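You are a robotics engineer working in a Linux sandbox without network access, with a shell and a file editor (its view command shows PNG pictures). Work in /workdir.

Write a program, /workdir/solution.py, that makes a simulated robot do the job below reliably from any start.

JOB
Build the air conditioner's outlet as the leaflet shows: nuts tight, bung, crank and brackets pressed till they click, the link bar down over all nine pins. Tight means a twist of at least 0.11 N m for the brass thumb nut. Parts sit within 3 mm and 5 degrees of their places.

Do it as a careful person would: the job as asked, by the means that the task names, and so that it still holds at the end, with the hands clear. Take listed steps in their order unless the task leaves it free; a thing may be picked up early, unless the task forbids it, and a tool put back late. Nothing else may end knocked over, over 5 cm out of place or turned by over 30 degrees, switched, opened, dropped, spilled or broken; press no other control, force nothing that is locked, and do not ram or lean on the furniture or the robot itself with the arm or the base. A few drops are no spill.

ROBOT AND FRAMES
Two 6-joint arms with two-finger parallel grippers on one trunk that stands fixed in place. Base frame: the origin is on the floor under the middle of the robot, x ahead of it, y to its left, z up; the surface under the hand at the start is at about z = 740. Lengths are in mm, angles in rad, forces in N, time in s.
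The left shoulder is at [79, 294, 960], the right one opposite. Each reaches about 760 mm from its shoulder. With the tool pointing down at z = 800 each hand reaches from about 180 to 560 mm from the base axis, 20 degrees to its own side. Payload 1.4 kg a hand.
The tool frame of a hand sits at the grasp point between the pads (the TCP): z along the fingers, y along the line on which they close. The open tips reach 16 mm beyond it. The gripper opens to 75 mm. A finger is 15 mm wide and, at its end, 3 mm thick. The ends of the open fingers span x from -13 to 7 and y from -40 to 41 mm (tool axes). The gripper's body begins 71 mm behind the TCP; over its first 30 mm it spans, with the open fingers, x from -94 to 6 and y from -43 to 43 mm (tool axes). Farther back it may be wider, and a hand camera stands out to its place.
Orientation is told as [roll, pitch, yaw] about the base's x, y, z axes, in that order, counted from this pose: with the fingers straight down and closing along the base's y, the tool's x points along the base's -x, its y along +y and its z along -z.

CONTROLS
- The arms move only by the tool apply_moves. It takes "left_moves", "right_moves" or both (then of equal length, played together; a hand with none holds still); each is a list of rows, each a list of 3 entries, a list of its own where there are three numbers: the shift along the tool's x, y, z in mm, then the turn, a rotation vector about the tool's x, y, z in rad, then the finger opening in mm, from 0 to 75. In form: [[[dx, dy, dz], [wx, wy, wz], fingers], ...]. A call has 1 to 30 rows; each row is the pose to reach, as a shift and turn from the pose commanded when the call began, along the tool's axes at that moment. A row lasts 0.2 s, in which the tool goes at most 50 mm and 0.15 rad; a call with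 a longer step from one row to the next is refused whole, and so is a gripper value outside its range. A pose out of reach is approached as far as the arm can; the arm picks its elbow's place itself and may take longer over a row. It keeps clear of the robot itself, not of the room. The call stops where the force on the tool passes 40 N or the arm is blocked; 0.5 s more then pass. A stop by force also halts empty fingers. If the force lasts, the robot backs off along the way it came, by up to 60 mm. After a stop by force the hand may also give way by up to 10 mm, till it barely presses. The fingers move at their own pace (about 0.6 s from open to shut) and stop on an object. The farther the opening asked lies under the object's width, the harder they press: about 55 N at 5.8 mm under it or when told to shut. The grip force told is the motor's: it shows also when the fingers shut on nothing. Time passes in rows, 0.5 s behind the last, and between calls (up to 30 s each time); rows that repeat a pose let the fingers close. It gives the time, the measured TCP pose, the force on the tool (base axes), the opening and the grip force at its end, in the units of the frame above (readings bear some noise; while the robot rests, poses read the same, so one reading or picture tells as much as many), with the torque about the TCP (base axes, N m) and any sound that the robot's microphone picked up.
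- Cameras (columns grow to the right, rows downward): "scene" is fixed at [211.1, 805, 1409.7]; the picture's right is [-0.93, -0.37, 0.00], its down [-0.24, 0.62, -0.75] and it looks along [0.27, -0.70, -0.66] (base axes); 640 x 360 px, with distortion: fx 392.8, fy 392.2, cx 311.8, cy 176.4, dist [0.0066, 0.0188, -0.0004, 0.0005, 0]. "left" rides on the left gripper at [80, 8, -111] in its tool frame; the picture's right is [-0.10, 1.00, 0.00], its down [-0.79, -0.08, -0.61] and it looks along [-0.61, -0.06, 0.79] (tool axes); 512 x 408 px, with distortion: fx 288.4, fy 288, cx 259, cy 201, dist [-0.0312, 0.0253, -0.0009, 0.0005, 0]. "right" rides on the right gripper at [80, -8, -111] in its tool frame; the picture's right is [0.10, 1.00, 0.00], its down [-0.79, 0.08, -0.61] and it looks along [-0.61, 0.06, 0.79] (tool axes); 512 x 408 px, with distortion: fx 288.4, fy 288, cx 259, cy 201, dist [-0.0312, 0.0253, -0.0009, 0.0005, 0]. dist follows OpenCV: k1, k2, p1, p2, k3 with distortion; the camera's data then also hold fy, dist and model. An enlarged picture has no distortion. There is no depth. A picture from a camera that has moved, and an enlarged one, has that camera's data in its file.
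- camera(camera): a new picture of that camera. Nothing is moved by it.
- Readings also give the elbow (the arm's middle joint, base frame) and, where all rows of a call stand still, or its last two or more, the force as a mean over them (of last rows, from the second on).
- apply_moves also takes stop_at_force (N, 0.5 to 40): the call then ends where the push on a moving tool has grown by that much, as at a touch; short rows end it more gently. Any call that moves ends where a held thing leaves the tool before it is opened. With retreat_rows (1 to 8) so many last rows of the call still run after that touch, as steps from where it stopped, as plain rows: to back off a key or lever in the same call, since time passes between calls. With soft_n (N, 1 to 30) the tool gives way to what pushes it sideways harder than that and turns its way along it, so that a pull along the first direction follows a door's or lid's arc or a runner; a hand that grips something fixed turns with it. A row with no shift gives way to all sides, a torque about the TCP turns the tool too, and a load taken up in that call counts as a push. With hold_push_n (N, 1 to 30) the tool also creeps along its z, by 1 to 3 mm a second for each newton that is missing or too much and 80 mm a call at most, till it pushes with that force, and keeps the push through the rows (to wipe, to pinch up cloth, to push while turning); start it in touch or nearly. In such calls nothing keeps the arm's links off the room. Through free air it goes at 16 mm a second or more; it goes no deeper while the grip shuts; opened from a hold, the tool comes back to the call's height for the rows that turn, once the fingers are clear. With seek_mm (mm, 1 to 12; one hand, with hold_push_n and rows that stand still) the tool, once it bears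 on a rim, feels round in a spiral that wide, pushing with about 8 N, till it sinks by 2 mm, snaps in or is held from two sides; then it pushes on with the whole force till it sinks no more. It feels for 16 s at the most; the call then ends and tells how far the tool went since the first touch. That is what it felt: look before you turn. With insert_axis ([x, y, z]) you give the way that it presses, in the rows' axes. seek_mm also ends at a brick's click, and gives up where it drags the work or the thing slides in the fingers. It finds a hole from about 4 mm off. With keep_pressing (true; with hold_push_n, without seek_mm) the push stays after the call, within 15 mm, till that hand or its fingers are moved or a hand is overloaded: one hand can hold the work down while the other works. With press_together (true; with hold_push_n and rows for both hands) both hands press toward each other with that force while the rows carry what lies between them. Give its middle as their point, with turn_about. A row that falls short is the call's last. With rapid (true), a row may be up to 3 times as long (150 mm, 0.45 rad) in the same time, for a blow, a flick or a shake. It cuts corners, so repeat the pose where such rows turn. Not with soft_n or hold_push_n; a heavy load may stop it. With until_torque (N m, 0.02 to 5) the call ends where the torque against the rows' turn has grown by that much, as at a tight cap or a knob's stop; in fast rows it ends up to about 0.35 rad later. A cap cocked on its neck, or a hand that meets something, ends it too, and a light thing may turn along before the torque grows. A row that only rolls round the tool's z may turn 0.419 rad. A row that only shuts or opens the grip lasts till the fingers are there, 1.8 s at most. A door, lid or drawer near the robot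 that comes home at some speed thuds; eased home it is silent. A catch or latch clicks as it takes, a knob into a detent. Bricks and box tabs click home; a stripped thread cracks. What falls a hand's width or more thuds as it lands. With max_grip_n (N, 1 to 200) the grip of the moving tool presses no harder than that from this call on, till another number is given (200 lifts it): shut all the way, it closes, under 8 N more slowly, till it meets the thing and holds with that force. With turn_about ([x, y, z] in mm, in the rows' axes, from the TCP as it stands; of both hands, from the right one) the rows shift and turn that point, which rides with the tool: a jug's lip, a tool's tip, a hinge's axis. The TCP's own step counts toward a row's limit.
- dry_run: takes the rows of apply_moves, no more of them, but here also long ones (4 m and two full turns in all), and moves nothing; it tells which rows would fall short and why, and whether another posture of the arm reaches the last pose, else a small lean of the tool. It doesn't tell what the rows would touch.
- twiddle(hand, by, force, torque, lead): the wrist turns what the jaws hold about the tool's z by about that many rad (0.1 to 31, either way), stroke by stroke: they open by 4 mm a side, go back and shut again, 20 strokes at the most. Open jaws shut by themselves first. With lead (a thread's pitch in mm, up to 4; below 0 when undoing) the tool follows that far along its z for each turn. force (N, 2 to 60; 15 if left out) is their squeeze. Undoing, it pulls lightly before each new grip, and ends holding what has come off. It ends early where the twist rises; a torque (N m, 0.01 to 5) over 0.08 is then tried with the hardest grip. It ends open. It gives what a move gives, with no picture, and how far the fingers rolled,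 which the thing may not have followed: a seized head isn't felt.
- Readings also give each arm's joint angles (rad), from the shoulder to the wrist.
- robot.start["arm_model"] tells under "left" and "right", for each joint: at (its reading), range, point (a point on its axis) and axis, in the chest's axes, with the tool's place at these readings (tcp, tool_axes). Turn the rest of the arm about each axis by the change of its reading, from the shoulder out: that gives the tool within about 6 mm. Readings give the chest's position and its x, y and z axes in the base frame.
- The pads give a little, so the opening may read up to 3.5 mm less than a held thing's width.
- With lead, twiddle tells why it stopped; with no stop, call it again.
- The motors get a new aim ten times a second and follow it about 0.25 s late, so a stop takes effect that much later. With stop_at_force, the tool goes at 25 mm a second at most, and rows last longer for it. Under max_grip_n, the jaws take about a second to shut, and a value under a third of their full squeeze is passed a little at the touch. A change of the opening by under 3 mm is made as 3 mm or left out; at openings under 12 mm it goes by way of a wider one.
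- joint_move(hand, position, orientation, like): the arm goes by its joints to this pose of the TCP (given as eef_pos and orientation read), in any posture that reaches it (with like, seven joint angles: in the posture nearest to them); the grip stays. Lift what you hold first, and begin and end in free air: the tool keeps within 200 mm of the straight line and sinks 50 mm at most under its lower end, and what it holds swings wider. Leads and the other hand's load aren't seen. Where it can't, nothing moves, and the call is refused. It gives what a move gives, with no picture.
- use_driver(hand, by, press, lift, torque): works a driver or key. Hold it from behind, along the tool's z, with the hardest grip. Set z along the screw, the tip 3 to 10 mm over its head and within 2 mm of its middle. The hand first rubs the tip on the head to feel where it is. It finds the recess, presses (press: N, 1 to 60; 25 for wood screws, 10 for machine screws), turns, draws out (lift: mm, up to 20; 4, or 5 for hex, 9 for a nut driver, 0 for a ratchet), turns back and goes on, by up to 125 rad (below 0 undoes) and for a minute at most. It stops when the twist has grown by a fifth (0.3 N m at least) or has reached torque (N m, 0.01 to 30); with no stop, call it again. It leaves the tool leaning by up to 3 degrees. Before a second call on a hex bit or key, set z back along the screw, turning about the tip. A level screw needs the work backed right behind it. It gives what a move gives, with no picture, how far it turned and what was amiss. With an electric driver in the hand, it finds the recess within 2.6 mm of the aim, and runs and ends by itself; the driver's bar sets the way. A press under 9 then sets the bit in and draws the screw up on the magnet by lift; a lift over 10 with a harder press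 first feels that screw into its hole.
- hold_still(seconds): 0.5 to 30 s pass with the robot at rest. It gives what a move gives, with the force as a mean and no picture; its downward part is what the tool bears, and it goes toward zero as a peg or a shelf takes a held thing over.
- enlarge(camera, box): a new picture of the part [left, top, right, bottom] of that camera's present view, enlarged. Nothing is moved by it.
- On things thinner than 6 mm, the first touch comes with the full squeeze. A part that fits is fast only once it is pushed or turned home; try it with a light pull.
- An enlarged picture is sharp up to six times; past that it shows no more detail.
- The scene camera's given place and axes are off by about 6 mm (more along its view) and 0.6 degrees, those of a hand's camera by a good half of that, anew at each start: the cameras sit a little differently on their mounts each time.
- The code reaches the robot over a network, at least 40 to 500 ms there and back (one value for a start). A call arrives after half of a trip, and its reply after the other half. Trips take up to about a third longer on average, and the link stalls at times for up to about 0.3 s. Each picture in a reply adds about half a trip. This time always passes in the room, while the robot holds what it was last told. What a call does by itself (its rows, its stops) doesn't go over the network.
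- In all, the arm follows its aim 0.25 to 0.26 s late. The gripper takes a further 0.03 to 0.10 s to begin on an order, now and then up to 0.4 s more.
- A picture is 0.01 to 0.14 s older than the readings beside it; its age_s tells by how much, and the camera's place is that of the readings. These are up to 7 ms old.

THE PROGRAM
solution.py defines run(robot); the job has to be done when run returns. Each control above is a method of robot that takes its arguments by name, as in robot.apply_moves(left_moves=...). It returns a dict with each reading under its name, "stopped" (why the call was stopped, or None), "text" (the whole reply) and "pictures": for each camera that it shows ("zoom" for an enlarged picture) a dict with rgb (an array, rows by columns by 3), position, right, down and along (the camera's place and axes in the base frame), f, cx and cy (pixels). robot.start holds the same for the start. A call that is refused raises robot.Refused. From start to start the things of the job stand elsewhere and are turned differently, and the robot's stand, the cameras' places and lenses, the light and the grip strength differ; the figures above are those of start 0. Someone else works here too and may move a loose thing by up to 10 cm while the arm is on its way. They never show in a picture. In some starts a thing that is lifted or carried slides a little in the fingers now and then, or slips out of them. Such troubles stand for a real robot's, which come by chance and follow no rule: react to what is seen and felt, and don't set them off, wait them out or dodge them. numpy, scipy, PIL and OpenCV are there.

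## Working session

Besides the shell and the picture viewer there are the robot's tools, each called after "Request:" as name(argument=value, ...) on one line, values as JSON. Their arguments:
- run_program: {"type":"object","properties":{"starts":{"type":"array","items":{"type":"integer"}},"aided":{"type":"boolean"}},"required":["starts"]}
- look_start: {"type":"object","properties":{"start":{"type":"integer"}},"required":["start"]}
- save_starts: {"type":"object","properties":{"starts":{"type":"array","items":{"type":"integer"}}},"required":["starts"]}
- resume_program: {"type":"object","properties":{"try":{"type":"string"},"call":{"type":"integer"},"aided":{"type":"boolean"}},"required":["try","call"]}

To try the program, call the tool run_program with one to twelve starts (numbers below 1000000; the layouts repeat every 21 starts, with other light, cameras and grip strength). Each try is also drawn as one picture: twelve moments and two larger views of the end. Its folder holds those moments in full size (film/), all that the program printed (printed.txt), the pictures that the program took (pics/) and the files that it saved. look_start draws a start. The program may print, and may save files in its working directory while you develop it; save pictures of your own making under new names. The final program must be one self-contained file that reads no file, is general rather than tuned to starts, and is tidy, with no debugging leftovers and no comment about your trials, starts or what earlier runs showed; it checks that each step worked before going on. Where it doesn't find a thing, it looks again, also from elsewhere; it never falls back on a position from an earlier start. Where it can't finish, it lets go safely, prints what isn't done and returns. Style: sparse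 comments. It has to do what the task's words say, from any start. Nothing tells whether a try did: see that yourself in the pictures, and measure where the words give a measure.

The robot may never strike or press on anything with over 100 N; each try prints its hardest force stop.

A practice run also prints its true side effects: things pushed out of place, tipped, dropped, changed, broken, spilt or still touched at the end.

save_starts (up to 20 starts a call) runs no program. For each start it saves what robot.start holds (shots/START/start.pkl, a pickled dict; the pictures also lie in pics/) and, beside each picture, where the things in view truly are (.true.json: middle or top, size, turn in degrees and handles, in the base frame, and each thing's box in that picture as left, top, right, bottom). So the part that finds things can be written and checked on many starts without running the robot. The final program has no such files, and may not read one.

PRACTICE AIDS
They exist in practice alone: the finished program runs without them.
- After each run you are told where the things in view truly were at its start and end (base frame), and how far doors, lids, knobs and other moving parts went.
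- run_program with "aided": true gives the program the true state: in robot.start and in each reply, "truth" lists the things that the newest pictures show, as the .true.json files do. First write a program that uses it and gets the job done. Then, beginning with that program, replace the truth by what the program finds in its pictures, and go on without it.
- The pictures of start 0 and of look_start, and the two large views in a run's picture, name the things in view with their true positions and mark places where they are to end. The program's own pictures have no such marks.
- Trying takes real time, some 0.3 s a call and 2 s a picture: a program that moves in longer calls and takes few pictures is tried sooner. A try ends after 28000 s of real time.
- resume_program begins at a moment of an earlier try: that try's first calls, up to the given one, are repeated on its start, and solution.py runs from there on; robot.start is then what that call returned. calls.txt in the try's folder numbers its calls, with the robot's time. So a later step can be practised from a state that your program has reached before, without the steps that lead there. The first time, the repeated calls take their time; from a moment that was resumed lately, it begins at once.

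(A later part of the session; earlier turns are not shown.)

```bash
cd /workdir; cat src/kin.py src/arm.py src/dbg.py
```

```text
import collections
import contextlib
import copy
import math
import numpy as np
import cv2
from scipy.spatial.transform import Rotation

DEG = math.pi / 180
TABLE = 740.0
MM_DEG = np.array([1, 1, 1, DEG, DEG, DEG])
UP = np.array([0.0, 0.0, 1.0])
SIDE = {'left': 1.0, 'right': -1.0}


# ---------------------------------------------------------------- poses

def vec(*a):
    return np.array(a, float)


def unit(v):
    return v / max(np.linalg.norm(v), 1e-12)


def wrap(a, period=2 * math.pi):
    return (a + period / 2) % period - period / 2


def pose(p=(0, 0, 0), R=None):
    T = np.eye(4)
    T[:3, 3] = p
    if R is not None:
        T[:3, :3] = R
    return T


def shift(x=0.0, y=0.0, z=0.0):
    return pose((x, y, z))


def rot_x(a):
    c, s = math.cos(a), math.sin(a)
    return np.array([[1, 0, 0, 0], [0, c, -s, 0], [0, s, c, 0], [0, 0, 0, 1.0]])


def rot_y(a):
    c, s = math.cos(a), math.sin(a)
    return np.array([[c, 0, s, 0], [0, 1, 0, 0], [-s, 0, c, 0], [0, 0, 0, 1.0]])


def rot_z(a):
    c, s = math.cos(a), math.sin(a)
    return np.array([[c, -s, 0, 0], [s, c, 0, 0], [0, 0, 1, 0], [0, 0, 0, 1.0]])


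def inv(T):
    return pose(-T[:3, :3].T @ T[:3, 3], T[:3, :3].T)


def apply(T, pts):
    return np.asarray(pts, float) @ T[:3, :3].T + T[:3, 3]


def exp(x):
    return pose(x[:3], cv2.Rodrigues(np.array(x[3:6], float))[0])


def log(T):
    return np.concatenate([T[:3, 3], Rotation.from_matrix(T[:3, :3]).as_rotvec()])


def gap(A, B):
    d = log(inv(A) @ B)
    return np.linalg.norm(d[:3]), np.linalg.norm(d[3:])


def between(A, B, step, turn):
    """Poses that lead from A to B in steps of at most that many mm and rad."""
    d = log(inv(A) @ B)
    n = int(max(np.linalg.norm(d[:3]) / step, np.linalg.norm(d[3:]) / turn)) + 1
    return [A @ exp(d * (i + 1) / n) for i in range(n)]


def heading(T):
    return math.atan2(T[1, 0], T[0, 0])


def raised(T, dz):
    return shift(z=dz) @ T


def tilt(T):
    return math.acos(min(abs(T[2, 2]), 1))


DOWN = rot_y(math.pi)


def aimed(p, yaw=0.0, pitch=0.0, roll=0.0):
    """A tool pose, in degrees from pointing straight down; pitch lowers the camera's side."""
    return pose(p) @ rot_z(yaw * DEG) @ rot_y(-pitch * DEG) @ rot_x(roll * DEG) @ DOWN


# ---------------------------------------------------------------- kinematics

Q_LOW = vec(-2.58, -1.536, 0.24, -1.536, -1.536, -2.059)
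Q_HIGH = vec(2.58, 2.059, 3.054, 1.536, 1.536, 2.059)
UPPER, FORE, BEND = 264.0, math.hypot(245, 60), math.atan2(60, 245)
LEAST_BEND = 0.2


def root(hand):
    return vec(60, 300 * SIDE[hand], 960)


def shoulder_distance(hand, p):
    return np.linalg.norm((p - root(hand))[:2])


def nearest_hand(p):
    return 'left' if p[1] > 0 else 'right'


def frames(hand, q):
    a = pose(root(hand)) @ rot_z(q[0])
    b = a @ shift(x=20) @ rot_y(q[1])
    c = b @ shift(z=UPPER) @ rot_y(q[2])
    d = c @ shift(-60, 0, 245) @ rot_y(q[3])
    e = d @ shift(z=74) @ rot_x(q[4])
    f = e @ rot_z(q[5])
    return a, b, c, d, e, f, f @ shift(44, 0, 166.3)


def forward(hand, q):
    return frames(hand, q)[-1]


def joints(hand, T):
    """Joint angles that give the tool pose or poses T; where it is too far, the nearly stretched arm."""
    w = T[..., :3, 3] - 166.3 * T[..., :3, 2] - 44 * T[..., :3, 0] - root(hand)
    q1 = np.arctan2(w[..., 1], w[..., 0])
    c, s = np.cos(q1)[..., None], np.sin(q1)[..., None]
    ahead, aside, up = c * T[..., 0, :3] + s * T[..., 1, :3], c * T[..., 1, :3] - s * T[..., 0, :3], T[..., 2, :3]
    pitch = np.arctan2(ahead[..., 2], up[..., 2]) % (2 * math.pi)
    r = np.hypot(w[..., 0], w[..., 1]) - 20 - 74 * np.sin(pitch)
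    z = w[..., 2] - 74 * np.cos(pitch)
    e = np.arccos(np.clip((r * r + z * z - UPPER ** 2 - FORE ** 2) / (2 * UPPER * FORE), -1, math.cos(LEAST_BEND)))
    q2 = np.arctan2(r, z) - np.arctan2(FORE * np.sin(e), UPPER + FORE * np.cos(e))
    return np.stack([q1, q2, e + BEND, pitch - q2 - e - BEND, -np.arcsin(np.clip(aside[..., 2], -1, 1)),
                     np.arctan2(aside[..., 0], aside[..., 1])], -1)


def slack(q):
    """How far (rad) a posture is from the nearest joint limit or the stretched arm."""
    room = np.minimum(q - Q_LOW, Q_HIGH - q)
    room[..., 2] = np.minimum(1.3 * (math.cos(LEAST_BEND) - np.cos(q[..., 2] - BEND)), Q_HIGH[2] - q[..., 2])
    return room.min(-1)


def read_joints(hand, reply):
    a = reply[hand + '_joint angles']
    s = -SIDE[hand]
    return vec(s * a[0], a[1], a[3], a[4], s * (a[5] - math.pi / 2), s * a[6])


def read_pose(hand, reply):
    R = Rotation.from_euler('xyz', reply[hand + '_orientation']).as_matrix()
    return pose(reply[hand + '_eef_pos'], R) @ DOWN


def camera_pose(picture):
    axes = np.array([picture['right'], picture['down'], picture['along']]).T
    return pose(picture['position'], Rotation.from_matrix(axes).as_matrix())


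# ---------------------------------------------------------------- one arm

STIFFNESS = vec(300, 420, 380, 14, 13, 10.2)
SCATTER = np.diag((vec(0.6, 0.6, 0.9, 0.25, 0.25, 0.25) * MM_DEG) ** 2)
PLAY, NEAR_ENOUGH = 0.0025, 0.0007


class Arm:
    """Moves one hand to true poses and takes its pictures.

    The first joint has play: read and sent tell where its link stands, and its motor is led by that much."""

    def __init__(self, robot, hand, belief):
        self.robot, self.hand, self.belief = robot, hand, belief
        self.clicked = self.dropped = False
        self.link = read_joints(hand, robot.start)[0]
        self.note(robot.start)
        self.sent, self.lead, self.doubt = self.read, self.ahead, 2 * SCATTER
        self.opening = 75.0
        self.held = None

    def note(self, reply):
        self.reply = reply
        self.clicked |= 'snap' in reply['text']
        self.dropped |= 'left the tool' in reply['text']
        read, self.q = read_pose(self.hand, reply), read_joints(self.hand, reply)
        motor = joints(self.hand, read)[0]
        self.q[0] = self.link = np.clip(self.link, motor - PLAY, motor + PLAY)
        self.ahead = motor - self.link
        self.read = self.spun(read, -self.ahead)
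        self.width = reply[self.hand + '_opening']
        self.force = vec(*reply[self.hand + '_force'])

    def spun(self, T, angle):
        return about(root(self.hand), vec(0, 0, 0, 0, 0, angle)) @ T

    def pose(self):
        return self.read @ self.belief.error(self.hand, self.q)

    def aim(self, T):
        """The pose to command so that the hand truly comes to T."""
        q = self.q
        for _ in range(4):
            R = T @ inv(self.belief.error(self.hand, q))
            q = joints(self.hand, R)
        return R

    def play(self, poses, opening=None, **how):
        """Commands these poses, a row each; says whether the hand got through them."""
        if opening is not None:
            self.opening = float(min(max(opening, 0), 75))
        poses = [T for A, B in zip([self.sent] + poses, poses) for T in between(A, B, 45, 0.14)]
        for chunk in (poses[i:i + 30] for i in range(0, len(poses), 30)):
            origin, steps, link = self.spun(self.sent, self.lead), [], self.link
            self.lead = 0.0
            for T, turn in zip(chunk, joints(self.hand, np.array(chunk))[:, 0]):
                if abs(turn - link) > NEAR_ENOUGH:
                    if (turn - link) * self.lead < 0:
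                        self.link = link
                    self.lead, link = math.copysign(PLAY, turn - link), turn
                steps.append(log(inv(origin) @ self.spun(T, self.lead)))
            for a, b in zip(steps, steps[1:]):
                turn = np.linalg.norm(b[3:])
                if turn > 2 and a[3:] @ b[3:] < 0:
                    b[3:] *= 1 - 2 * math.pi / turn
            rows = [[s[:3].tolist(), s[3:].tolist(), self.opening] for s in steps]
            self.note(self.robot.apply_moves(**{self.hand + '_moves': rows}, **how))
            if self.reply['stopped'] or 'out of reach' in self.reply['text']:
                self.sent, self.lead, self.doubt = self.read, self.ahead, 4 * SCATTER
                return not self.reply['stopped'] and gap(self.read, chunk[-1])[0] < 3
            J = carried(np.eye(3), self.sent[:3, 3], chunk[-1][:3, 3])
            self.sent, self.doubt = chunk[-1], J @ self.doubt @ J.T + 0.02 * SCATTER
        return True

    def trim(self):
        """Rows count from the last command, which isn't told; a hand at rest in free air shows it."""
        read = self.spun(self.read, self.ahead - self.lead)
        miss = np.concatenate([(read - self.sent)[:3, 3], log(read @ inv(self.sent))[3:]])
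        if miss @ np.linalg.solve(self.doubt + SCATTER, miss) > 50:
            self.doubt = self.doubt + np.outer(miss, miss)
        gain = self.doubt @ np.linalg.inv(self.doubt + SCATTER)
        self.sent = about(self.sent[:3, 3], gain @ miss) @ self.sent
        self.doubt = self.doubt - gain @ self.doubt

    def stir(self, T, rows):
        """Rows that barely move: the motors close in on their aim only while it changes."""
        return [raised(T, 0.1 * (i % 2)) for i in range(rows, 0, -1)][1:] + [T] if rows else []

    def line(self, T, step=25.0, stir=0, opening=None, **how):
        B = self.aim(T)
        return self.play(between(self.sent, B, step, step / 150) + self.stir(B, stir), opening, **how)

    def swing(self, qs, stir=0, opening=None):
        """Goes by the joints through the postures qs."""
        poses, qa = [], joints(self.hand, self.sent)
        for qb in qs:
            far, turn = np.max([gap(forward(self.hand, qa + (qb - qa) * t), forward(self.hand, qa + (qb - qa) * (t + 0.1)))
                                for t in np.arange(10) / 10], 0)
            n = int(max(far / 4.0, turn / 0.0135)) + 1
            poses += [forward(self.hand, qa + (qb - qa) * (i + 1) / n) for i in range(n)]
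            qa = qb
        return not poses or self.play(poses + self.stir(poses[-1], stir), opening)

    def fingers(self, opening, rows=1, **how):
        return self.play([self.sent] * rows, opening, **how)

    def leverage(self, q, point):
        """The joints' torques for a push of one newton straight down at the point."""
        _, points, axes = joint_lines(self.hand, q)
        return -np.cross(axes, point - points)[:, 2] / 1000

    def press(self, point, most, travel):
        """Pushes straight down at the point, ever harder, till a snap is heard. Joints and links give
        way aslant, so each joint is led on by as much as it will yield."""
        rest, flex = self.sent, self.belief.flex(self.hand)
        torque = self.leverage(joints(self.hand, rest), point)
        local = apply(inv(self.pose()), point)
        drive, sunk, push = 0.0, 0.0, max(self.force[2], 0)

        def lean(wanted):
            nonlocal drive, push
            drive += 0.6 * (wanted - push)
            ok = self.swing([joints(self.hand, raised(rest, -sunk)) + torque * (drive / STIFFNESS + wanted * flex)])
            push = max(self.force[2], 0)
            return ok

        for _ in range(30):
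            if self.clicked or push > most or not lean(min(push + 6, most + 2)):
                break
            true = forward(self.hand, joints(self.hand, self.read) - torque * push * flex)
            sunk = np.clip(apply(rest, local)[2] - apply(true, local)[2], 0, travel)
        if not self.reply['stopped']:
            for _ in range(6):
                if push > 3.5:
                    lean(max(push - 15, 0) * 0.8)
        return self.clicked

    def sees(self, p):
        local = apply(inv(self.pose() @ self.belief.mount(self.hand)), p)
        return 60 < local[2] < 260 and (np.abs(local[:2]) < vec(0.65, 0.5) * local[2]).all()

    def look(self, points=None, most=5.0):
        """A picture; with points, one enlarged as far as they all stay in it."""
        zoom = 1.0
        if points is not None:
            local = apply(inv(self.pose() @ self.belief.mount(self.hand)), points)
            uv = np.clip(local[:, :2] / np.maximum(local[:, 2:], 20) * self.lens[0] + self.lens[1], 0, self.lens[2])
            zoom = min(most, (self.lens[2] / (np.ptp(uv, axis=0) + 1)).min())
        if zoom < 1.25:
            picture = self.robot.camera(camera=self.hand)['pictures'][self.hand]
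        else:
            half = self.lens[2] / 2 / zoom
            middle = np.clip((uv.min(0) + uv.max(0)) / 2, half, self.lens[2] - half)
            box = np.concatenate([middle - half, middle + half]).tolist()
            picture = self.robot.enlarge(camera=self.hand, box=box)['pictures']['zoom']
        view = View(picture, self.belief.mount(self.hand))
        view.hand, view.q, view.read, view.opening, view.load = self.hand, self.q, self.read, self.width, self.held
        view.blocked = silhouette(gripper_solids(self.width), view, np.eye(4), 2 + zoom)
        self.belief.move_to(self.hand, self.q)
        view.T = self.belief.camera(view)
        return view

    @property
    def lens(self):
        picture = self.robot.start['pictures'][self.hand]
        return picture['f'], vec(picture['cx'], picture['cy']), vec(*picture['rgb'].shape[1::-1])


# ---- debug
import time as _time, traceback as _tb, pickle as _pk
np.set_printoptions(precision=1,suppress=True,linewidth=200)
_OUT=open('out.txt','w'); _N=dict(pic=0,t=0,call=0,job=None); _print=print
def say(*a): _print('%4.0f c%d'%(_N['t'],_N['call']),*a,file=_OUT,flush=True)
def print(*a): say('PRINT',*a); _print(*a)
def _p(T): return '%s y%.0f t%.0f'%(T[:3,3],heading(T)/DEG,tilt(T)/DEG)
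def _wrap(cls,name,before=None,after=None):
    f=getattr(cls,name)
    def g(*a,**k):
        if before: before(*a,**k)
        r=f(*a,**k)
        if after: after(r,*a,**k)
        return r
    setattr(cls,name,g)
def _note(r,arm,reply):
    _N['t']=reply['time']; _N['call']+=reply is not arm.robot.start
    ex=[l[:150] for l in reply['text'].split('\n') if not l.startswith(('left_','right_','chest','time','left joints','right joints','stops so far','picture','Picture')) and reply is not arm.robot.start]
    if ex or _N.get('press'): say('    !',arm.hand[0],'F',arm.force,'M',np.array(reply[arm.hand+'_ft_torque']).round(2).tolist(),'z%.1f'%arm.pose()[2,3],'w',arm.width,*ex)
_wrap(Arm,'note',None,_note)
class _TimeUp(BaseException): pass
def _look(v,arm,*a,**k):
    _N['pic']+=1; _N['call']+=1; v.n=_N['pic']; v.items=[]
    if v.n>_N.get('limit',900): raise _TimeUp()
_FITS=[]
_wrap(Arm,'look',None,_look)
def _snap(v):
    im=(255*(v.raw[:,:,::-1]/255.)**.75).astype(np.uint8)
    for uv,good in v.items:
        for p in uv[::2]: cv2.circle(im,tuple(np.round(p*8).astype(int)),5,(0,255,0) if good else (0,0,255),-1,cv2.LINE_AA,3)
    cv2.putText(im,str(v.n),(4,400),0,.6,(0,255,255),1); cv2.imwrite('v%03d.jpg'%v.n,im,[cv2.IMWRITE_JPEG_QUALITY,80])
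def _see(f,S,v,t,least=.55,slip=None):
    if _N.get('quiet') or least==0: return
    T=v.T@inv(S.belief.mount(v.hand))@t.T if t.held else t.T
    _C=inv(v.T); _FITS.append(dict(n=v.n,kind=t.kind.name,held=t.held,C=_C@(v.T@inv(S.belief.mount(v.hand))@f.T if t.held else f.T),cam=v.T,mount=S.belief.mount(v.hand),hand=v.hand,opening=v.opening,score=f.score,amount=f.amount,good=f.good,
        screens=[(next((k.name for k in KINDS if k.shape is s),'beam'),_C@To) for s,To in (() if t.held else S.screens(v,t,T))]))
    v.items.append((edge_points(t.kind.shape,v,T,screens=() if t.held else S.screens(v,t,T))[1],f.good)); _snap(v)
    say('    v%d'%v.n,'held' if t.held else 'see',t.kind.name,'%.2f/%d s%.0f'%(f.score,f.amount,f.surprise),f.update[2]/MM_DEG,'' if f.good else 'BAD')
_wrap(Scene,'see',None,_see)
def _study(r,S,V):
    _N['quiet']=0
    for t in S.things: say('  thing',t.kind.name,_p(t.T),'w%.2f'%t.worth)
_wrap(Scene,'study',lambda *a:_N.update(quiet=1),_study)
_wrap(Scene,'examine',None,lambda r,S,v,t:say('  examine',t.kind.name,r,_p(t.T),'w%.2f'%t.worth))
_wrap(Scene,'forget',lambda S,t:say('  forget',t.kind.name,_p(t.T)))
_wrap(Belief,'match_fingers',None,lambda r,B,h,V:say('fingers',h,r,B.x[B.part(h,B.MOUNT)]/MM_DEG))
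_wrap(Job,'fit',lambda J,t:say('FIT',t.kind.name,t.seat[:3,3],'cpu%.0f'%_time.process_time()),lambda r,J,t:say('FITTED',t.kind.name,r,'base',_p(J.scene.base.T)))
_wrap(Job,'carry',lambda J,t,l:say(' carry',t.kind.name,l.hand,'w%.1f cost%.1f'%(l.width,l.cost),'from',_p(t.T@l.G),'to',_p(J.planner.world(l.site)@l.onto@l.G),l.site.anchor.kind.name if l.site.anchor else 'table'))
_wrap(Job,'place',lambda J,a,s,o:say(' place w',a.width,a.reply[a.hand+'_grip_force']),lambda r,J,a,s,o:say(' placed F',a.force))
_wrap(Job,'pick',None,lambda r,J,a,t,l:say(' picked inhand',log(t.T@l.G)/MM_DEG))
_wrap(Arm,'trim',lambda a:say('      trim',(a.spun(a.read,a.ahead-a.lead)-a.sent)[:3,3],'%.1f'%(gap(a.read,a.sent)[1]/DEG)))
_wrap(Job,'read_seat',None,lambda r,J,a,t,g:say(' measure',t.kind.name,*([None] if r is None else (r[:3,3],Rotation.from_matrix(r[:3,:3]).as_euler('zyx',True)[::-1])),'ray',unit(apply(inv(J.scene.base.T)@a.pose(),(80,0,-111))-g[:3,3])*10,'base',J.scene.base.T[:2,3],'%.1f'%(heading(J.scene.base.T)/DEG)))
_wrap(Planner,'stroke',None,lambda r,*a:say(' stroke',r))
_wrap(Arm,'press',lambda *a:_N.update(press=1),lambda *a:_N.update(press=0))
_wrap(Belief,'lift_along_ray',lambda B,t,h,T,r:say('   alongray %.1f'%r))
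_wrap(Job,'put_back',lambda *a:say(' put_back'))
_wrap(Job,'watch',None,lambda r,J,a,an,g:say('     at',(a.pose()@a.held.T-g)[:3,3],Rotation.from_matrix((a.pose()@a.held.T@inv(g))[:3,:3]).as_rotvec()/DEG,'F',a.force))
_misfit=misfit
def misfit(k,T,g):
    r=_misfit(k,T,g); say('   misfit',np.array(r)); return r
_play=Arm.play
def _pl(a,poses,opening=None,**how):
    r=_play(a,poses,opening,**how)
    if 'until_torque' in how: say('   turn',how,r,len(poses),'F',a.force,'M',a.reply[a.hand+'_ft_torque'],'w',a.width,a.reply[a.hand+'_grip_force'],'yaw%.0f'%(heading(a.pose()@DOWN)/DEG))
    return r
Arm.play=_pl
def run(robot):
    J=_N['job']=Job(robot)
    only=ONLY(robot.start) if 'ONLY' in globals() else None
    if only and isinstance(only[0],str): EXPERIMENT(J,only[0]); only=only[1:]
    if only:
        keep=[id(z) for i in only for z in STEPS[i][1]]; fit0=J.fit; J.fit=lambda t: fit0(t) if id(t.seat) in keep else True; J.recheck=(J.recheck if {4,5}<=set(only) else lambda k:True)
    try: J.run()
    except _TimeUp: print('TIME UP')
    except Exception: say(_tb.format_exc()); _print(_tb.format_exc()[-300:])
    _pk.dump(_FITS,open('fits.pkl','wb')); say('scales',J.belief.x[84:]*100)
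    say('END cpu%.0f'%_time.process_time())
_leg=Planner.leg
def _lg(P,thing,goal,spare=(),detours=True):
    r=_leg(P,thing,goal,spare,detours)
    if r is None and detours: _pk.dump((P.belief.x,[(t.kind.name,t.T,t.seat,t is thing) for t in P.scene.things],P.scene.bare,P.scene.strange,P.scene.outline,goal.T),open('nogrip%d.pkl'%_N['call'],'wb'))
    return r
Planner.leg=_lg
```

```bash
cd /workdir; cat src/parts.py src/belief.py
```

```text
# ---------------------------------------------------------------- what the things look like

ACROSS = rot_z(math.pi / 2) @ rot_x(math.pi / 2)
RAIL_Y, RAIL_TOP = 13.0, 15.0
VANE_X = [-185.0 + 40 * i for i in range(8)]
STUD_X = (132.0, 184.0)
MOTOR_X = 158.0
DRAIN = (-20.0, 42.0)
SOCKETS = ((-195.0, -39.0), (195.0, -39.0))
MOTOR_HOLE = (45.0, 0.0)
BAR_HOLES = [-171.5 + 40 * i for i in range(8)] + [171.5]
VANE_NESTS = [(x, y) for x in (-120, -40, 40, 120) for y in (-22, 22)]


def base_shape():
    solids = [block(-205, 205, -63, 63.3, 3.9, 4.2), block(-205, 111.9, 2, 24, 4.2, RAIL_TOP),
              block(-205, 111.7, 60.2, 63.35, 4.2, 22.4), rod(9.1, 4.2, 13.1, DRAIN)]
    holes = [level(circle(4.3, 16, (x, RAIL_Y)), RAIL_TOP) for x in VANE_X] + [level(circle(5.2, 20, DRAIN), 13.1)]
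    for x, y in SOCKETS:
        solids.append(block(x - 9, x + 9, y - 15.9, y + 15.9, 4.2, 15, 2))
        holes.append(level(oblong(x - 4.3, x + 4.3, y - 10.3, y + 10.3), 15))
    for x in STUD_X:
        solids += [rod(5.9, 4.2, 22, (x, RAIL_Y)), turned([(2.55, 22), (2.55, 37), (2.0, 37.9)], (x, RAIL_Y))]
    return Shape(solids, holes, 2.5)


def vane_shape():
    blade = np.array([[21.3, 12.1], [21.3, 55.6], [1.9, 55.6], [-22.8, 43.7], [-24.85, 39.5], [-24.85, 19.2],
                      [-19.9, 12.1]])
    return Shape([turned([(2.7, 0), (3.88, 1.3), (3.88, 9.85)]), rod(9, 9.85, 11.85), moved(ACROSS, slab(blade, -1.24, 1.24)),
                  rod(4.6, 52.4, 55.8, (0, 17)), turned([(2.18, 55.8), (2.18, 64.1), (0.5, 67)], (0, 17))], step=1.2)


def crank_shape():
    return Shape([rod(6.5, 0, 35), block(-4.7, 4.7, 0, 21.6, 29.2, 34.99, 4),
                  turned([(2.2, 35), (2.2, 43), (0.6, 46)], (0, 17))], step=1)


def bracket_shape():
    tenon = [level(oblong(d - 4, 4 - d, d - 10, 10 - d), z) for d, z in ((1.35, 0), (0, 1.3), (0, 10.25))]
    prongs = [[level(oblong(d - 5.9, 5.9 - d, y + d - 4.8, y + 4.8 - d), z) for d, z in ((0, 22.2), (0, 32.9), (2.1, 35))]
              for y in (10.2, -10.2)]
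    return Shape([tenon, block(-5.9, 5.9, -15, 15, 10.25, 22.2)] + prongs, step=1)


def motor_shape():
    round_end, square_end = oblong(-33, 33, -7, 7, 6), oblong(-33, 33, -7, 7, 3.5)
    plate = np.vstack([round_end[:5], square_end[5:15], round_end[15:]])
    return Shape([turned([(13.3, 0), (14.1, 1.1), (14.1, 19.4)]), slab(plate, 19.0, 19.4),
                  turned([(2.41, 19.4), (2.41, 30.6), (1.9, 31.1)])],
                 [level(circle(3.17, 16, (x, 0)), 19.4) for x in (-26, 26)], step=1)


def bung_shape():
    return Shape([turned([(3.9, 0), (4.95, 1.1), (4.95, 7.5)]), turned([(8.5, 7.5), (8.5, 17.6), (7.5, 18.6)])], step=1)


def nut_shape():
    return Shape([rod(6.3, 0, 4.75), turned([(9.92, 4.75), (9.92, 13.05), (9.2, 14)])], [level(circle(2.8, 16), 14)], step=1)


def bar_shape():
    blocks = [block(x - 11.7, x + 11.7, -6.9, 6.9, 4.9, 10.6) for x in (-111.5, -31.5, 48.5)]
    return Shape([block(-180, 180, -7, 7, 0, 4.9, 3.5)] + blocks,
                 [level(circle(2.93, 16, (x, 0)), 4.9) for x in BAR_HOLES])


def louvre_shape():
    y = np.linspace(1, -1, 9)
    section = np.vstack([np.column_stack([21 * y, 1.1 + 7.5 * (1 - y * y)]), [[-21, 0], [21, 0]]])
    return Shape([moved(ACROSS, slab(section, -186, 186)), block(186, 203, -5, 5, 0, 6), block(-203, -186, -5, 5, 0, 6)])


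def rack_shape():
    return Shape([block(-150, 150, -62, 62, 0, 7.5)] + [block(x - 2.5, x + 2.5, -60, 60, 7.5, 18) for x in (-120, 120)],
                 step=4)


def vane_block_shape():
    return Shape([block(-150, 150, -45, 45, 0, 15)], [level(circle(4.4, 16, p), 15) for p in VANE_NESTS], step=3)


def parts_block_shape():
    holes = [circle(5.5, 16, (-115, 25)), circle(14.8, 24, MOTOR_HOLE)]
    holes += [oblong(104.5, 125.5, y - 4.5, y + 4.5) for y in (-25, 25)]
    return Shape([block(-150, 150, -52, 52, 0, 15, 2.5), rod(2.4, 15, 25, (-115, -25))],
                 [level(h, 15) for h in holes], step=3)


def finger_solids(opening):
    """Each finger as tip, middle and root, in the tool's axes."""
    solids = []
    for side in (1, -1):
        def ring(z, x0, x1, y0, y1):
            return level(oblong(x0, x1, *sorted(side * (opening / 2 + 0.14 + y) for y in (y0, y1))), z)
        knee, middle = ring(-11.4, -26.2, 6.8, 0, 7.5), ring(-33, -49.1, 7.3, 2.6, 16)
        solids += [[knee, ring(15, -6.3, 7, 0, 2.7), ring(16, -3.1, 5.6, 0, 2.4)], [middle, knee],
                   [ring(-54, -84, 7.5, 4, 25), middle]]
    return solids


def gripper_solids(opening):
    reach = max(opening / 2 + 28, 44)
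    return finger_solids(opening) + [block(-96, 8, -reach, reach, -72, -52), block(-96, 8, -46, 46, -92, -72)]


def leaflet_shape():
    return Shape([moved(rot_x(-29 * DEG), block(-210, 210, 0, 1, 0, 297))], step=8)


BEAM = Shape([block(-80, 165, y, y + 43, 793, 853) for y in range(-430, 430, 43)], step=500)
MAT, DARK, PALE, WOOD, BRASS, ORANGE, RED, BLUE = range(1, 9)


class Kind:
    """A sort of thing. ups are the directions in it that can point up when it is at rest, turn is the
    angle after which it looks the same (0: round), and blur and scale_blur tell how far one
    picture's fit may be off (mm and degrees; share of the distance)."""

    def __init__(self, name, shape, colour, count=1, ups=((0, 0, 1),), turn=360, dark=0,
                 blur=(0.1, 0.1, 0.1, 0.7, 0.7, 0.5), scale_blur=0.006):
        self.name, self.shape, self.colour, self.count, self.turn = name, shape, colour, count, turn
        self.blur, self.scale_blur, self.dark = vec(*blur), scale_blur, dark
        self.low, self.high = shape.corners.min(0), shape.corners.max(0)
        self.middle, self.radius = (self.low + self.high) / 2, np.linalg.norm(self.high - self.low) / 2
        self.rests = [self.set_down(pose(R=Rotation.align_vectors([UP], [unit(vec(*up))])[0].as_matrix())) for up in ups]

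    def set_down(self, R):
        """The pose with that turn in which it rests over the origin."""
        return shift(*-apply(R, self.middle)[:2], -apply(R, self.shape.corners)[:, 2].min()) @ R


LARGE = dict(blur=(0.12, 0.12, 0.12, 0.06, 0.06, 0.03), scale_blur=0.001)
LONG = dict(blur=(0.1, 0.1, 0.1, 0.15, 0.15, 0.03), scale_blur=0.001)
ROUGH = dict(blur=(0.5, 0.5, 0.5, 0.2, 0.2, 0.2))
ANY_WAY = ((0, 0, 1), (1, 0, 0), (0, 0, -1))
BASE = Kind('base', base_shape(), PALE, **LARGE)
LEAFLET = Kind('leaflet', leaflet_shape(), PALE, blur=(3, 3, 3, 1, 1, 1), scale_blur=0.02)
RACK = Kind('rack', rack_shape(), WOOD, turn=180, **ROUGH)
VANE_BLOCK = Kind('vane block', vane_block_shape(), WOOD, turn=180, blur=(0.2, 0.2, 0.2, 0.1, 0.1, 0.1), scale_blur=0.003)
PARTS_BLOCK = Kind('parts block', parts_block_shape(), WOOD, **ROUGH)
BAR = Kind('link bar', bar_shape(), BLUE, **LONG)
LOUVRE = Kind('louvre', louvre_shape(), PALE, turn=180, **LONG)
BUNG = Kind('bung', bung_shape(), RED, ups=ANY_WAY, turn=0)
MOTOR = Kind('motor', motor_shape(), PALE)
NUT = Kind('nut', nut_shape(), BRASS, 2, ANY_WAY, turn=0)
CRANK = Kind('crank', crank_shape(), ORANGE,
             ups=[(0, 0, 1)] + [(math.sin(a * DEG), math.cos(a * DEG), 0) for a in (96, -96, 60, -60, 30, -30, 0)])
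VANE = Kind('vane', vane_shape(), DARK, 8, ((0, 0, 1), (1, -0.05, 0.12), (-1, -0.05, 0.12)), dark=1)
BRACKET = Kind('bracket', bracket_shape(), PALE, 2, ANY_WAY + ((0, 1, 0),), turn=180)
SMALL = (BUNG, NUT, CRANK, BRACKET, MOTOR, VANE)
CLICKING = (BUNG, CRANK, BRACKET)
KINDS = SMALL + (BASE, LEAFLET, RACK, VANE_BLOCK, PARTS_BLOCK, BAR, LOUVRE)
BOARDS = {BASE: 4.2, RACK: 7.5, VANE_BLOCK: 15.0, PARTS_BLOCK: 15.0}
HOLLOWS = {VANE_BLOCK: [(x, y, 6, 5.0) for x, y in VANE_NESTS],
           PARTS_BLOCK: [(-115, 25, 7, 7.5), (*MOTOR_HOLE, 15, 4.0), (115, 25, 10, 4.7), (115, -25, 10, 4.7)]}


class Thing:
    def __init__(self, kind, T=None):
        self.kind, self.T, self.worth = kind, T, 0.0
        self.held = self.lodged = self.fast = False
        self.seat = None

    def middle(self):
        return apply(self.T, self.kind.middle)


# The leaflet's steps: the part, its places on the base, and how far it goes in from the first touch.
STEPS = ((BUNG, [shift(*DRAIN, 5.6)], 7.5),
         (MOTOR, [shift(MOTOR_X, RAIL_Y, 3.9)], 15.8),
         (NUT, [shift(x, RAIL_Y, 23.3) for x in STUD_X], 14.6),
         (CRANK, [shift(MOTOR_X, RAIL_Y, 25.6)], 9.3),
         (VANE, [shift(x, RAIL_Y, 5) for x in VANE_X[3::-1]], 10.0),
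         (VANE, [shift(x, RAIL_Y, 5) for x in VANE_X[:3:-1]], 10.0),
         (BAR, [shift(-13.5, RAIL_Y + 17, 60.8)], 11.2),
         (BRACKET, [shift(x, y, 4.7) for x, y in SOCKETS], 10.3),
         (LOUVRE, [shift(0, SOCKETS[0][1], 26.9)], 12.8))


# ---------------------------------------------------------------- where the hands and things truly are

LINK_MASS = (1.0, 1.0, 0.4, 0.35, 0.9)
LINK_CENTRE = ((0, 0, 132), (-50, 0, 120), (0, 0, 60), (0, 0, 20), (15, 0, 70))
JOINT_AXIS = (2, 1, 1, 1, 0, 2)


def joint_lines(hand, q):
    F = frames(hand, q)
    return F, np.array([f[:3, 3] for f in F[:6]]), np.array([f[:3, k] for f, k in zip(F, JOINT_AXIS)])


def weight_torque(hand, q):
    F, points, axes = joint_lines(hand, q)
    torque = np.zeros(6)
    for i, (mass, centre) in enumerate(zip(LINK_MASS, LINK_CENTRE)):
        arm = apply(F[i + 1], centre) - points[:i + 2]
        torque[:i + 2] += 9.81e-3 * mass * (arm[:, 0] * axes[:i + 2, 1] - arm[:, 1] * axes[:i + 2, 0])
    return torque


def about(point, x):
    """A small motion x, given in the room's axes about point."""
    return pose(point) @ exp(x) @ pose(-point)


def carried(R, origin, p):
    """How p moves with a small motion that is given in the axes R about origin."""
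    return np.block([[R, np.cross(R.T, p - origin).T], [np.zeros((3, 3)), R]])


class Belief:
    """One Kalman filter over the joints' errors, the camera mounts and the poses of the things.

    A joint's error is an offset, a sag under weight, a once-a-turn ripple and a local rest that
    fades as the arm moves on; the arm's foot may be off as well."""

    SIZE = 42
    LOCAL, ROOT, MOUNT = slice(24, 30), slice(30, 36), slice(36, 42)
    LOCAL_SPREAD, KEEP = vec(0.08, 0.07, 0.09, 0.15, 0.15, 0.15) * DEG, vec(0.88, 0.96, 0.97, 0.96, 0.93, 0.93)
    MEAN = np.concatenate([vec(0, 0.4, -0.3, 1, 0, 0) * DEG, vec(0, 0.02, 0.1, 0.3, 0.75, 0.2) * DEG, np.zeros(18),
                           vec(0, 0, 0.5, 0, -0.65, 0) * MM_DEG, np.zeros(6)])
    SPREAD = np.concatenate([vec(0.35, 0.2, 0.2, 2, 1.3, 2.3) * DEG, vec(0, 0.02, 0.03, 0.08, 0.2, 0.8) * DEG,
                             np.full(12, 0.12 * DEG), LOCAL_SPREAD, vec(12, 10, 2, 0.15, 0.15, 0.3) * MM_DEG,
                             vec(3.5, 2.5, 4, 0.3, 0.3, 0.3) * MM_DEG])

    def __init__(self, start):
        self.told = {hand: inv(read_pose(hand, start)) @ camera_pose(start['pictures'][hand]) for hand in SIDE}
        self.first = {hand: i * self.SIZE for i, hand in enumerate(SIDE)}
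        self.x = np.concatenate([self.MEAN, self.MEAN, np.zeros(len(SMALL))])
        self.P = np.diag(np.concatenate([self.SPREAD, self.SPREAD, np.full(len(SMALL), 0.01)]) ** 2)
        self.q = {hand: read_joints(hand, start) for hand in SIDE}
        self.things = []
        for hand, q in self.q.items():
            T = forward(hand, q)
            J = self.hand_motion(hand, q, T[:3, 3])[:3]
            J[:, self.part(hand, self.MOUNT)] = 0
            S, noise = J @ self.P @ J.T, np.eye(3) * 4.0 ** 2
            self.learn(J, S + noise, T[:3, 3] - (T @ self.error(hand, q))[:3, 3], 0)

    def part(self, hand, which=slice(0, SIZE)):
        return slice(self.first[hand] + which.start, self.first[hand] + which.stop)

    def fade(self, hand, q):
        return math.exp(-np.linalg.norm(q - self.q[hand]) / 0.6)

    def terms(self, hand, q):
        return np.array([np.ones(6), weight_torque(hand, q), np.sin(q), np.cos(q), np.full(6, self.fade(hand, q))])

    def flex(self, hand):
        """How far the links bend about each joint, per N m."""
        return np.maximum(self.x[self.part(hand, slice(6, 12))], 0)

    def error(self, hand, q):
        """The true tool pose in the axes of the pose that is read."""
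        x = self.x[self.part(hand)]
        dq = (self.terms(hand, q) * x[:30].reshape(5, 6)).sum(0)
        return inv(forward(hand, q)) @ about(root(hand), x[self.ROOT]) @ forward(hand, q + dq)

    def mount(self, hand):
        return exp(self.x[self.part(hand, self.MOUNT)]) @ self.told[hand]

    def camera(self, view):
        return view.read @ self.error(view.hand, view.q) @ self.mount(view.hand)

    def move_to(self, hand, q):
        keep = self.fade(hand, q) * self.KEEP
        k = self.part(hand, self.LOCAL)
        self.x[k] *= keep
        self.P[k] *= keep[:, None]
        self.P[:, k] *= keep
        self.P[k, k] += np.diag(self.LOCAL_SPREAD ** 2) * (1 - keep ** 2)
        self.q[hand] = q

    def slot(self, thing):
        i = len(self.x) + 6 * self.things.index(thing)
        return slice(i, i + 6)

    def put(self, thing, T, spread, axes=None, on=None):
        """Forgets what was known of the thing's pose; with on, the new one is known from that thing's."""
        if thing not in self.things:
            self.things.append(thing)
            self.P = np.pad(self.P, (0, 6))
        k, F = self.slot(thing), np.eye(len(self.P))
        F[k] = 0
        if on:
            F[k, self.slot(on)] = carried(np.eye(3), on.T[:3, 3], T[:3, 3])
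        self.P = F @ self.P @ F.T
        thing.T = T
        self.loosen(thing, spread, axes=axes)

    def forget(self, thing):
        if thing in self.things:
            self.P = np.delete(np.delete(self.P, self.slot(thing), 0), self.slot(thing), 1)
            self.things.remove(thing)

    @contextlib.contextmanager
    def trial(self):
        """What is learnt meanwhile is forgotten afterwards."""
        x, P, things, poses = self.x.copy(), self.P.copy(), list(self.things), [t.T for t in self.things]
        try:
            yield
        finally:
            self.x, self.P, self.things = x, P, things
            for thing, T in zip(things, poses):
                thing.T = T

    def loosen(self, thing, spread, origin=None, axes=None):
        k = self.slot(thing)
        p = thing.T[:3, 3]
        J = carried(np.eye(3) if axes is None else axes[:3, :3], p if origin is None else origin, p)
        self.P[k, k] += J @ np.diag((np.asarray(spread) * MM_DEG) ** 2) @ J.T

    def reframe(self, thing, hand, q, tool, taken):
        """A held thing's pose is kept in the tool's axes, any other in the room's."""
        self.move_to(hand, q)
        world = thing.T if taken else tool @ thing.T
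        J = self.hand_motion(hand, q, world[:3, 3])
        J[:, self.part(hand, self.MOUNT)] = 0
        k, R = self.slot(thing), np.kron(np.eye(2), tool[:3, :3])
        F = np.eye(len(self.P))
        F[k] = R.T @ (F[k] - J) if taken else R @ F[k] + J
        self.P = F @ self.P @ F.T
        thing.T, thing.held = (inv(tool) @ world if taken else world), taken
        self.rescale(thing.kind)

    def rescale(self, kind):
        """How large a small part seems depends on how it is lit and what lies behind it."""
        if kind in SMALL:
            k = 2 * self.SIZE + SMALL.index(kind)
            self.x[k] = self.P[k] = self.P[:, k] = 0
            self.P[k, k] = (0.015 if kind is VANE else 0.01) ** 2

    def lift_along_ray(self, thing, hand, tool, rise):
        """Moves a held part along the camera's line of sight, so that it looks the same but is higher."""
        ray = thing.middle() - self.mount(hand)[:3, 3]
        share = rise / min(tool[2, :3] @ ray, -0.4 * np.linalg.norm(ray))
        thing.T = pose(share * ray) @ thing.T
        self.x[2 * self.SIZE + SMALL.index(thing.kind)] -= share

    def hand_motion(self, hand, q, p):
        """How a point p that rides with the camera moves as each unknown changes."""
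        F, points, axes = joint_lines(hand, q)
        joint = np.vstack([np.cross(axes, p - points).T, axes.T])
        J = np.zeros((6, len(self.P)))
        J[:, self.part(hand)] = np.hstack([joint * t for t in self.terms(hand, q)] +
                                          [carried(np.eye(3), root(hand), p), carried(F[6][:3, :3], F[6][:3, 3], p)])
        return J

    def learn(self, J, S, motion, cov):
        K = self.P @ J.T @ np.linalg.inv(S)
        step = K @ motion
        self.P -= K @ (S - cov) @ K.T
        self.P = (self.P + self.P.T) / 2
        self.x += step[:len(self.x)]
        for thing in self.things:
            thing.T = about(thing.T[:3, 3], step[self.slot(thing)]) @ thing.T

    def match(self, view, thing, screens=()):
        """Fits the thing in the picture; the result goes to accept if it is good."""
        if thing.held:
            view.T = self.mount(view.hand)
            J = np.zeros((6, len(self.P)))
            J[:, self.part(view.hand, self.MOUNT)] = -carried(np.eye(3), np.zeros(3), thing.T[:3, 3])
        else:
            view.T = self.camera(view)
            J = -self.hand_motion(view.hand, view.q, thing.T[:3, 3])
        J[:, self.slot(thing)] = np.eye(6)
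        T, ray = thing.T, thing.middle() - view.T[:3, 3]
        if thing.kind in SMALL:
            scale = 2 * self.SIZE + SMALL.index(thing.kind)
            T, J[:3, scale] = pose(ray * self.x[scale]) @ T, ray
        S = J @ self.P @ J.T + np.diag((thing.kind.blur * MM_DEG) ** 2)
        S[:3, :3] += np.outer(ray, ray) * thing.kind.scale_blur ** 2
        pivot = pose(R=thing.T[:3, :3].T)
        tint = None if view.colours is None else view.colours == thing.kind.colour
        found = locate(thing.kind.shape, view, T, S, pivot, tint, dark=thing.kind.dark, screens=screens)
        found.update = J, S, log(inv(T @ pivot) @ found.T @ pivot), found.cov
        found.surprise = found.update[2] @ np.linalg.solve(S, found.update[2])
        view.T = self.camera(view)
        return found

    def accept(self, view, found):
        self.learn(*found.update)
        view.T = self.camera(view)

    def match_fingers(self, hand, views):
        """Finds the camera's true mount from the fingers in its pictures."""
        J = np.zeros((6, len(self.P)))
        J[:, self.part(hand, self.MOUNT)] = -np.eye(6)
        for view in views:
            tips = Shape([s for s in finger_solids(view.opening) if s[0][0, 2] > -40], step=1.5)
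            tips.keep((tips.points[:, 2] > -28) & (np.abs(tips.points[:, 2] + 11.4) > 0.05))
            view.T = self.mount(hand)
            view.blocked[:] = False
            S = J @ self.P @ J.T + np.diag((0.08 * MM_DEG) ** 2)
            found = locate(tips, view, np.eye(4), S, np.eye(4), dark=1, outline=True)
            if found.score < 0.5:
                return False
            self.learn(J, S, log(found.T), found.cov)
        return True
```

```bash
cd /workdir; cat t_scene.py t_plan.py t_why.py; grep -l "left the tool" runs/*/out.txt | while read f; do echo $f $(grep -B40 "left the tool" $f | grep -E " carry " | tail -3 | awk '{print $4}' | tr '\n' ' '); done; ls runs | tail -3
```

```text
from off import *
NAME={'air outlet base':BASE,'vane':VANE,'swing motor':MOTOR,'link bar':BAR,'louvre':LOUVRE,'drain bung':BUNG,'brass thumb nut':NUT,'louvre bracket':BRACKET,'crank':CRANK}
def survey(s):
    run=runof(s); L=prep(run); B=Belief(startof(run))
    for h in SIDE: B.match_fingers(h,[e['view'] for e in L if e['hand']==h and e['name'] in('g75','gz75')])
    V=[e['view'] for e in L if e['name'] in('base','survey')]
    for v in V: block_view(B,v); v.T=B.camera(v)
    S=Scene(B); S.study(V); return S,V
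def overlay(S,V):
    im=mosaic(V)
    for t in S.things:
        for r in t.kind.shape.solids:
            p=apply(t.T,np.vstack(r)); cv2.polylines(im,[cv2.convexHull(np.int32(np.column_stack([640-p[:,1],850-p[:,0]])))],True,(0,0,255),1)
    cv2.polylines(im,[np.int32(np.column_stack([640-S.outline[:,1],850-S.outline[:,0]]))],True,(0,255,255),1)
    return im
def one(s):
    t0=time.time(); S,V=survey(s); out=[]
    if S.base is None: return f'{s} no base'
    th=things(s); tb=[t for t in th if t['name']=='air outlet base'][0]; off=np.array(tb['centre'])-S.base.middle(); off[2]=0
    for k in KINDS:
        if len(S.all(k))<k.count: out.append(f'MISSING {k.name} {k.count-len(S.all(k))}')
    for t in th:
        k=NAME.get(t['name'])
        if k and S.all(k):
            m=min(S.all(k),key=lambda x:np.linalg.norm(x.middle()+off-t['centre'])); e=m.middle()+off-t['centre']; tilt=math.acos(min(1,m.T[2,2]))/DEG
            dy=wrap(heading(m.T)/DEG-t['yaw'],k.turn) if k.turn and t['tilt']<10 else 0
            if np.linalg.norm(e)>7 or abs(tilt-t['tilt'])>15 or abs(dy)>12: out.append(f"{k.name}@{t['centre']} e{e.round()} tilt {tilt:.0f} dy {dy:.0f} w{m.worth:.2f}")
    pickle.dump([(t.kind.name,t.T) for t in S.things]+[('bare',S.bare),('outline',S.outline),('strange',S.strange)],open(f'v/scene{s}.pkl','wb')); cv2.imwrite(f'v/scene{s}.jpg',overlay(S,V))
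    return f'{s} {time.time()-t0:.0f}s off {off[:2].round()} '+' '.join('%s%.2f'%(k.name[0]+k.name[-1],min(t.worth for t in S.all(k))) for k in KINDS if S.all(k))+' | '+'; '.join(out)
if __name__=='__main__':
    from multiprocessing import Pool
    cv2.setNumThreads(1)
    for r in Pool(2).imap(one,[int(a) for a in sys.argv[1:]] or range(20)): print(r,flush=True)
from off import *
def scene(s):
    B=Belief(startof(runof(s))); S=Scene(B); K={k.name:k for k in KINDS}
    for n,T in pickle.load(open(f'v/scene{s}.pkl','rb')):
        if n in K: t=Thing(K[n],T); S.things.append(t); B.put(t,T,(1,)*6)
        else: setattr(S,n,T)
    for t in S.things:
        if t.kind in SMALL and abs(t.T[2,2])>.98: t.T=shift(*t.T[:3,3])@rot_z(heading(t.T))@(np.eye(4) if t.T[2,2]>0 else rot_x(math.pi))
        if t.kind in SMALL:
            r=min(t.kind.rests,key=lambda r:np.linalg.norm(r[2,:3]-upright(t.kind,t.T)[2,:3])); t.T=upright(t.kind,t.T); d=t.T@inv(r); t.T=pose(d[:3,3])@rot_z(heading(d))@r
            low=apply(t.T,t.kind.shape.corners)[:,2].min(); fl=min((f for f,_ in S.floors(t.middle())),key=lambda f:abs(f-low)); t.T=raised(t.T,fl-low)
        if t.kind in(BAR,LOUVRE): t.T=shift(*t.T[:2,3],758)@rot_z(heading(t.T))
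    S.base=S.all(BASE)[0]; return S
def tilt(T): return math.acos(min(1,-T[2,2]))/DEG
def one(s):
    S=scene(s); P=Planner(S); P.grips=GR; out=[]; t0=time.time()
    for kind,seats,entry in STEPS:
        for i,seat in enumerate(seats):
            goal=Site(seat,S.base,entry,0); L=S.loose(kind)
            if not L: out.append(kind.name+' NONE'); continue
            c=[P.leg(t,goal,detours=False) for t in L] if len(L)>1 else [None]
            t=min(zip(L,c),key=lambda tc:(tc[1].cost if tc[1] else 99+gap(tc[0].T,P.world(goal))[0]))[0]; txt=kind.name[:3]+':'
            for n in range(5):
                leg=P.leg(t,goal,seats[i+1:])
                if leg is None:
                    rel=P.relief(t); txt+='FAIL(%s%s@%s)'%('pick'*int(P.prices(rel,kind,upright(kind,t.T))[0].min()==np.inf),'place'*int(P.prices(rel,kind,P.world(goal))[0].min()==np.inf),t.T[:3,3].round()); break
                A=t.T@leg.G; t.T=P.world(leg.site)@leg.onto; txt+='%s%.0f/%.0f%s '%(leg.hand[0],tilt(A),tilt(t.T@leg.G),'p' if kind is VANE and leg.width>4 or kind is BAR and leg.width>20 else '')
                if leg.site is goal: break
            t.seat=seat; out.append(txt.strip().replace(' ',','))
    return f'{s} {time.time()-t0:.0f}s '+' '.join(out)
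t0=time.time(); GR={k:Grips(k) for k in HOLDS}
if __name__=='__main__':
    print(time.time()-t0,len(CLOUD),{k.name:len(g.G) for k,g in GR.items()})
    from multiprocessing import Pool
    cv2.setNumThreads(1)
    for r in Pool(2).imap(one,[int(a) for a in sys.argv[1:]] or range(20)): print(r,flush=True)
from t_plan import *
K={k.name:k for k in KINDS}
def dump(f):
    x,things,bare,strange,outline,goal=pickle.load(open(f,'rb')); B=Belief(startof(runof(0))); B.x=x; S=Scene(B); S.bare,S.strange,S.outline=bare,strange,outline
    for n,T,seat,it in things:
        t=Thing(K[n],T); t.seat=seat; S.things.append(t)
        if it: thing=t
        if seat is None and (it or t.kind not in SMALL): B.put(t,T,(1,)*6)
    S.base=S.all(BASE)[0]; return S,thing,goal
def why(P,t,T):
    rel=P.relief(t); g=P.grips[t.kind]; like=likenesses(t.kind); out=[]
    for hand in SIDE:
        if shoulder_distance(hand,T[:3,3])>800: continue
        Ts,cl,w=[],[],[]
        for Sm in like:
            c=g.clear(T@Sm); k=c<np.inf; Ts+=list(T@Sm@g.G[k]); cl+=list(c[k]); w+=list(g.width[k])
        Ts,cl,w=map(np.array,(Ts,cl,w))
        if not len(Ts): out.append('noclear'); continue
        e=P.reach(hand,Ts); r=np.minimum(rel.room(Ts,cl+4.5),rel.room(Ts,w)); a=P.allowed(hand,Ts,cl+14)
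        out.append('%s r%.0f n%d reach%d room%d both%d allowed%d bestroom%.1f bestease%.2f'%(hand[0],shoulder_distance(hand,T[:3,3]),len(Ts),(e>.045).sum(),(r>0).sum(),((e>.045)&(r>0)).sum(),((e>.045)&(r>0)&a).sum(),r[e>.045].max(initial=-99),e[r>0].max(initial=-9)))
    return ' | '.join(out)
def pic(P,t,T,name,half=150):
    rel=P.relief(t); h=np.clip((rel.height-TABLE)*4+40,0,255).astype(np.uint8); im=cv2.cvtColor(h,cv2.COLOR_GRAY2BGR); im[~P.spread(rel,P.scene.table())&(h==40)]=(60,0,0)
    for r in t.kind.shape.solids: cv2.polylines(im,[cv2.convexHull(np.int32((apply(T,np.vstack(r))[:,:2]-rel.low)[:,::-1]))],True,(0,0,255),1)
    for hd in SIDE: cv2.line(im,tuple(np.int32(root(hd)[:2]-rel.low)[::-1].tolist()),tuple(np.int32(T[:2,3]-rel.low)[::-1].tolist()),(0,120,0),1)
    i,j=np.int32(T[:2,3]-rel.low); im=np.pad(im,((200,200),(200,200),(0,0)))[200+i-half:200+i+half,200+j-half:200+j+half][::-1,::-1].copy(); cv2.putText(im,name,(2,12),0,.45,(0,255,255),1); return im
if __name__=='__main__':
    ims=[]
    for s,k,p in ((2,BRACKET,(773,-267)),(3,BRACKET,(764,-384)),(7,CRANK,(605,-376)),(10,NUT,(226,-405)),(11,CRANK,(319,-305)),(14,BRACKET,(642,80)),(17,NUT,(438,-233)),(19,BRACKET,(652,7))):
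        S=scene(s); P=Planner(S); P.grips=GR; t=min(S.all(k),key=lambda t:np.linalg.norm(t.T[:2,3]-p)); T=upright(k,t.T); print(s,k.name,T[:3,3].round(),T[2,:3].round(1),why(P,t,T)); ims.append(pic(P,t,T,f'{s} {k.name}'))
    for f in ('20/nogrip54','29/nogrip260','26/nogrip891','37/nogrip728'):
        S,t,g=dump(f'runs/024_start{f}.pkl'); P=Planner(S); P.grips=GR; T=upright(t.kind,t.T); print(f,t.kind.name,T[:3,3].round(),T[2,:3].round(1),why(P,t,T),'\n    goal',why(P,t,S.base.T@g)); ims.append(pic(P,t,T,f))
    cv2.imwrite('v/a.jpg',np.vstack([np.hstack(ims[i:i+4]) for i in range(0,12,4)]))
runs/018_start1/out.txt crank crank crank
runs/022_start12/out.txt vane
runs/022_start16/out.txt louvre
runs/024_start37/out.txt vane
024_start36
024_start37
024_start39
```

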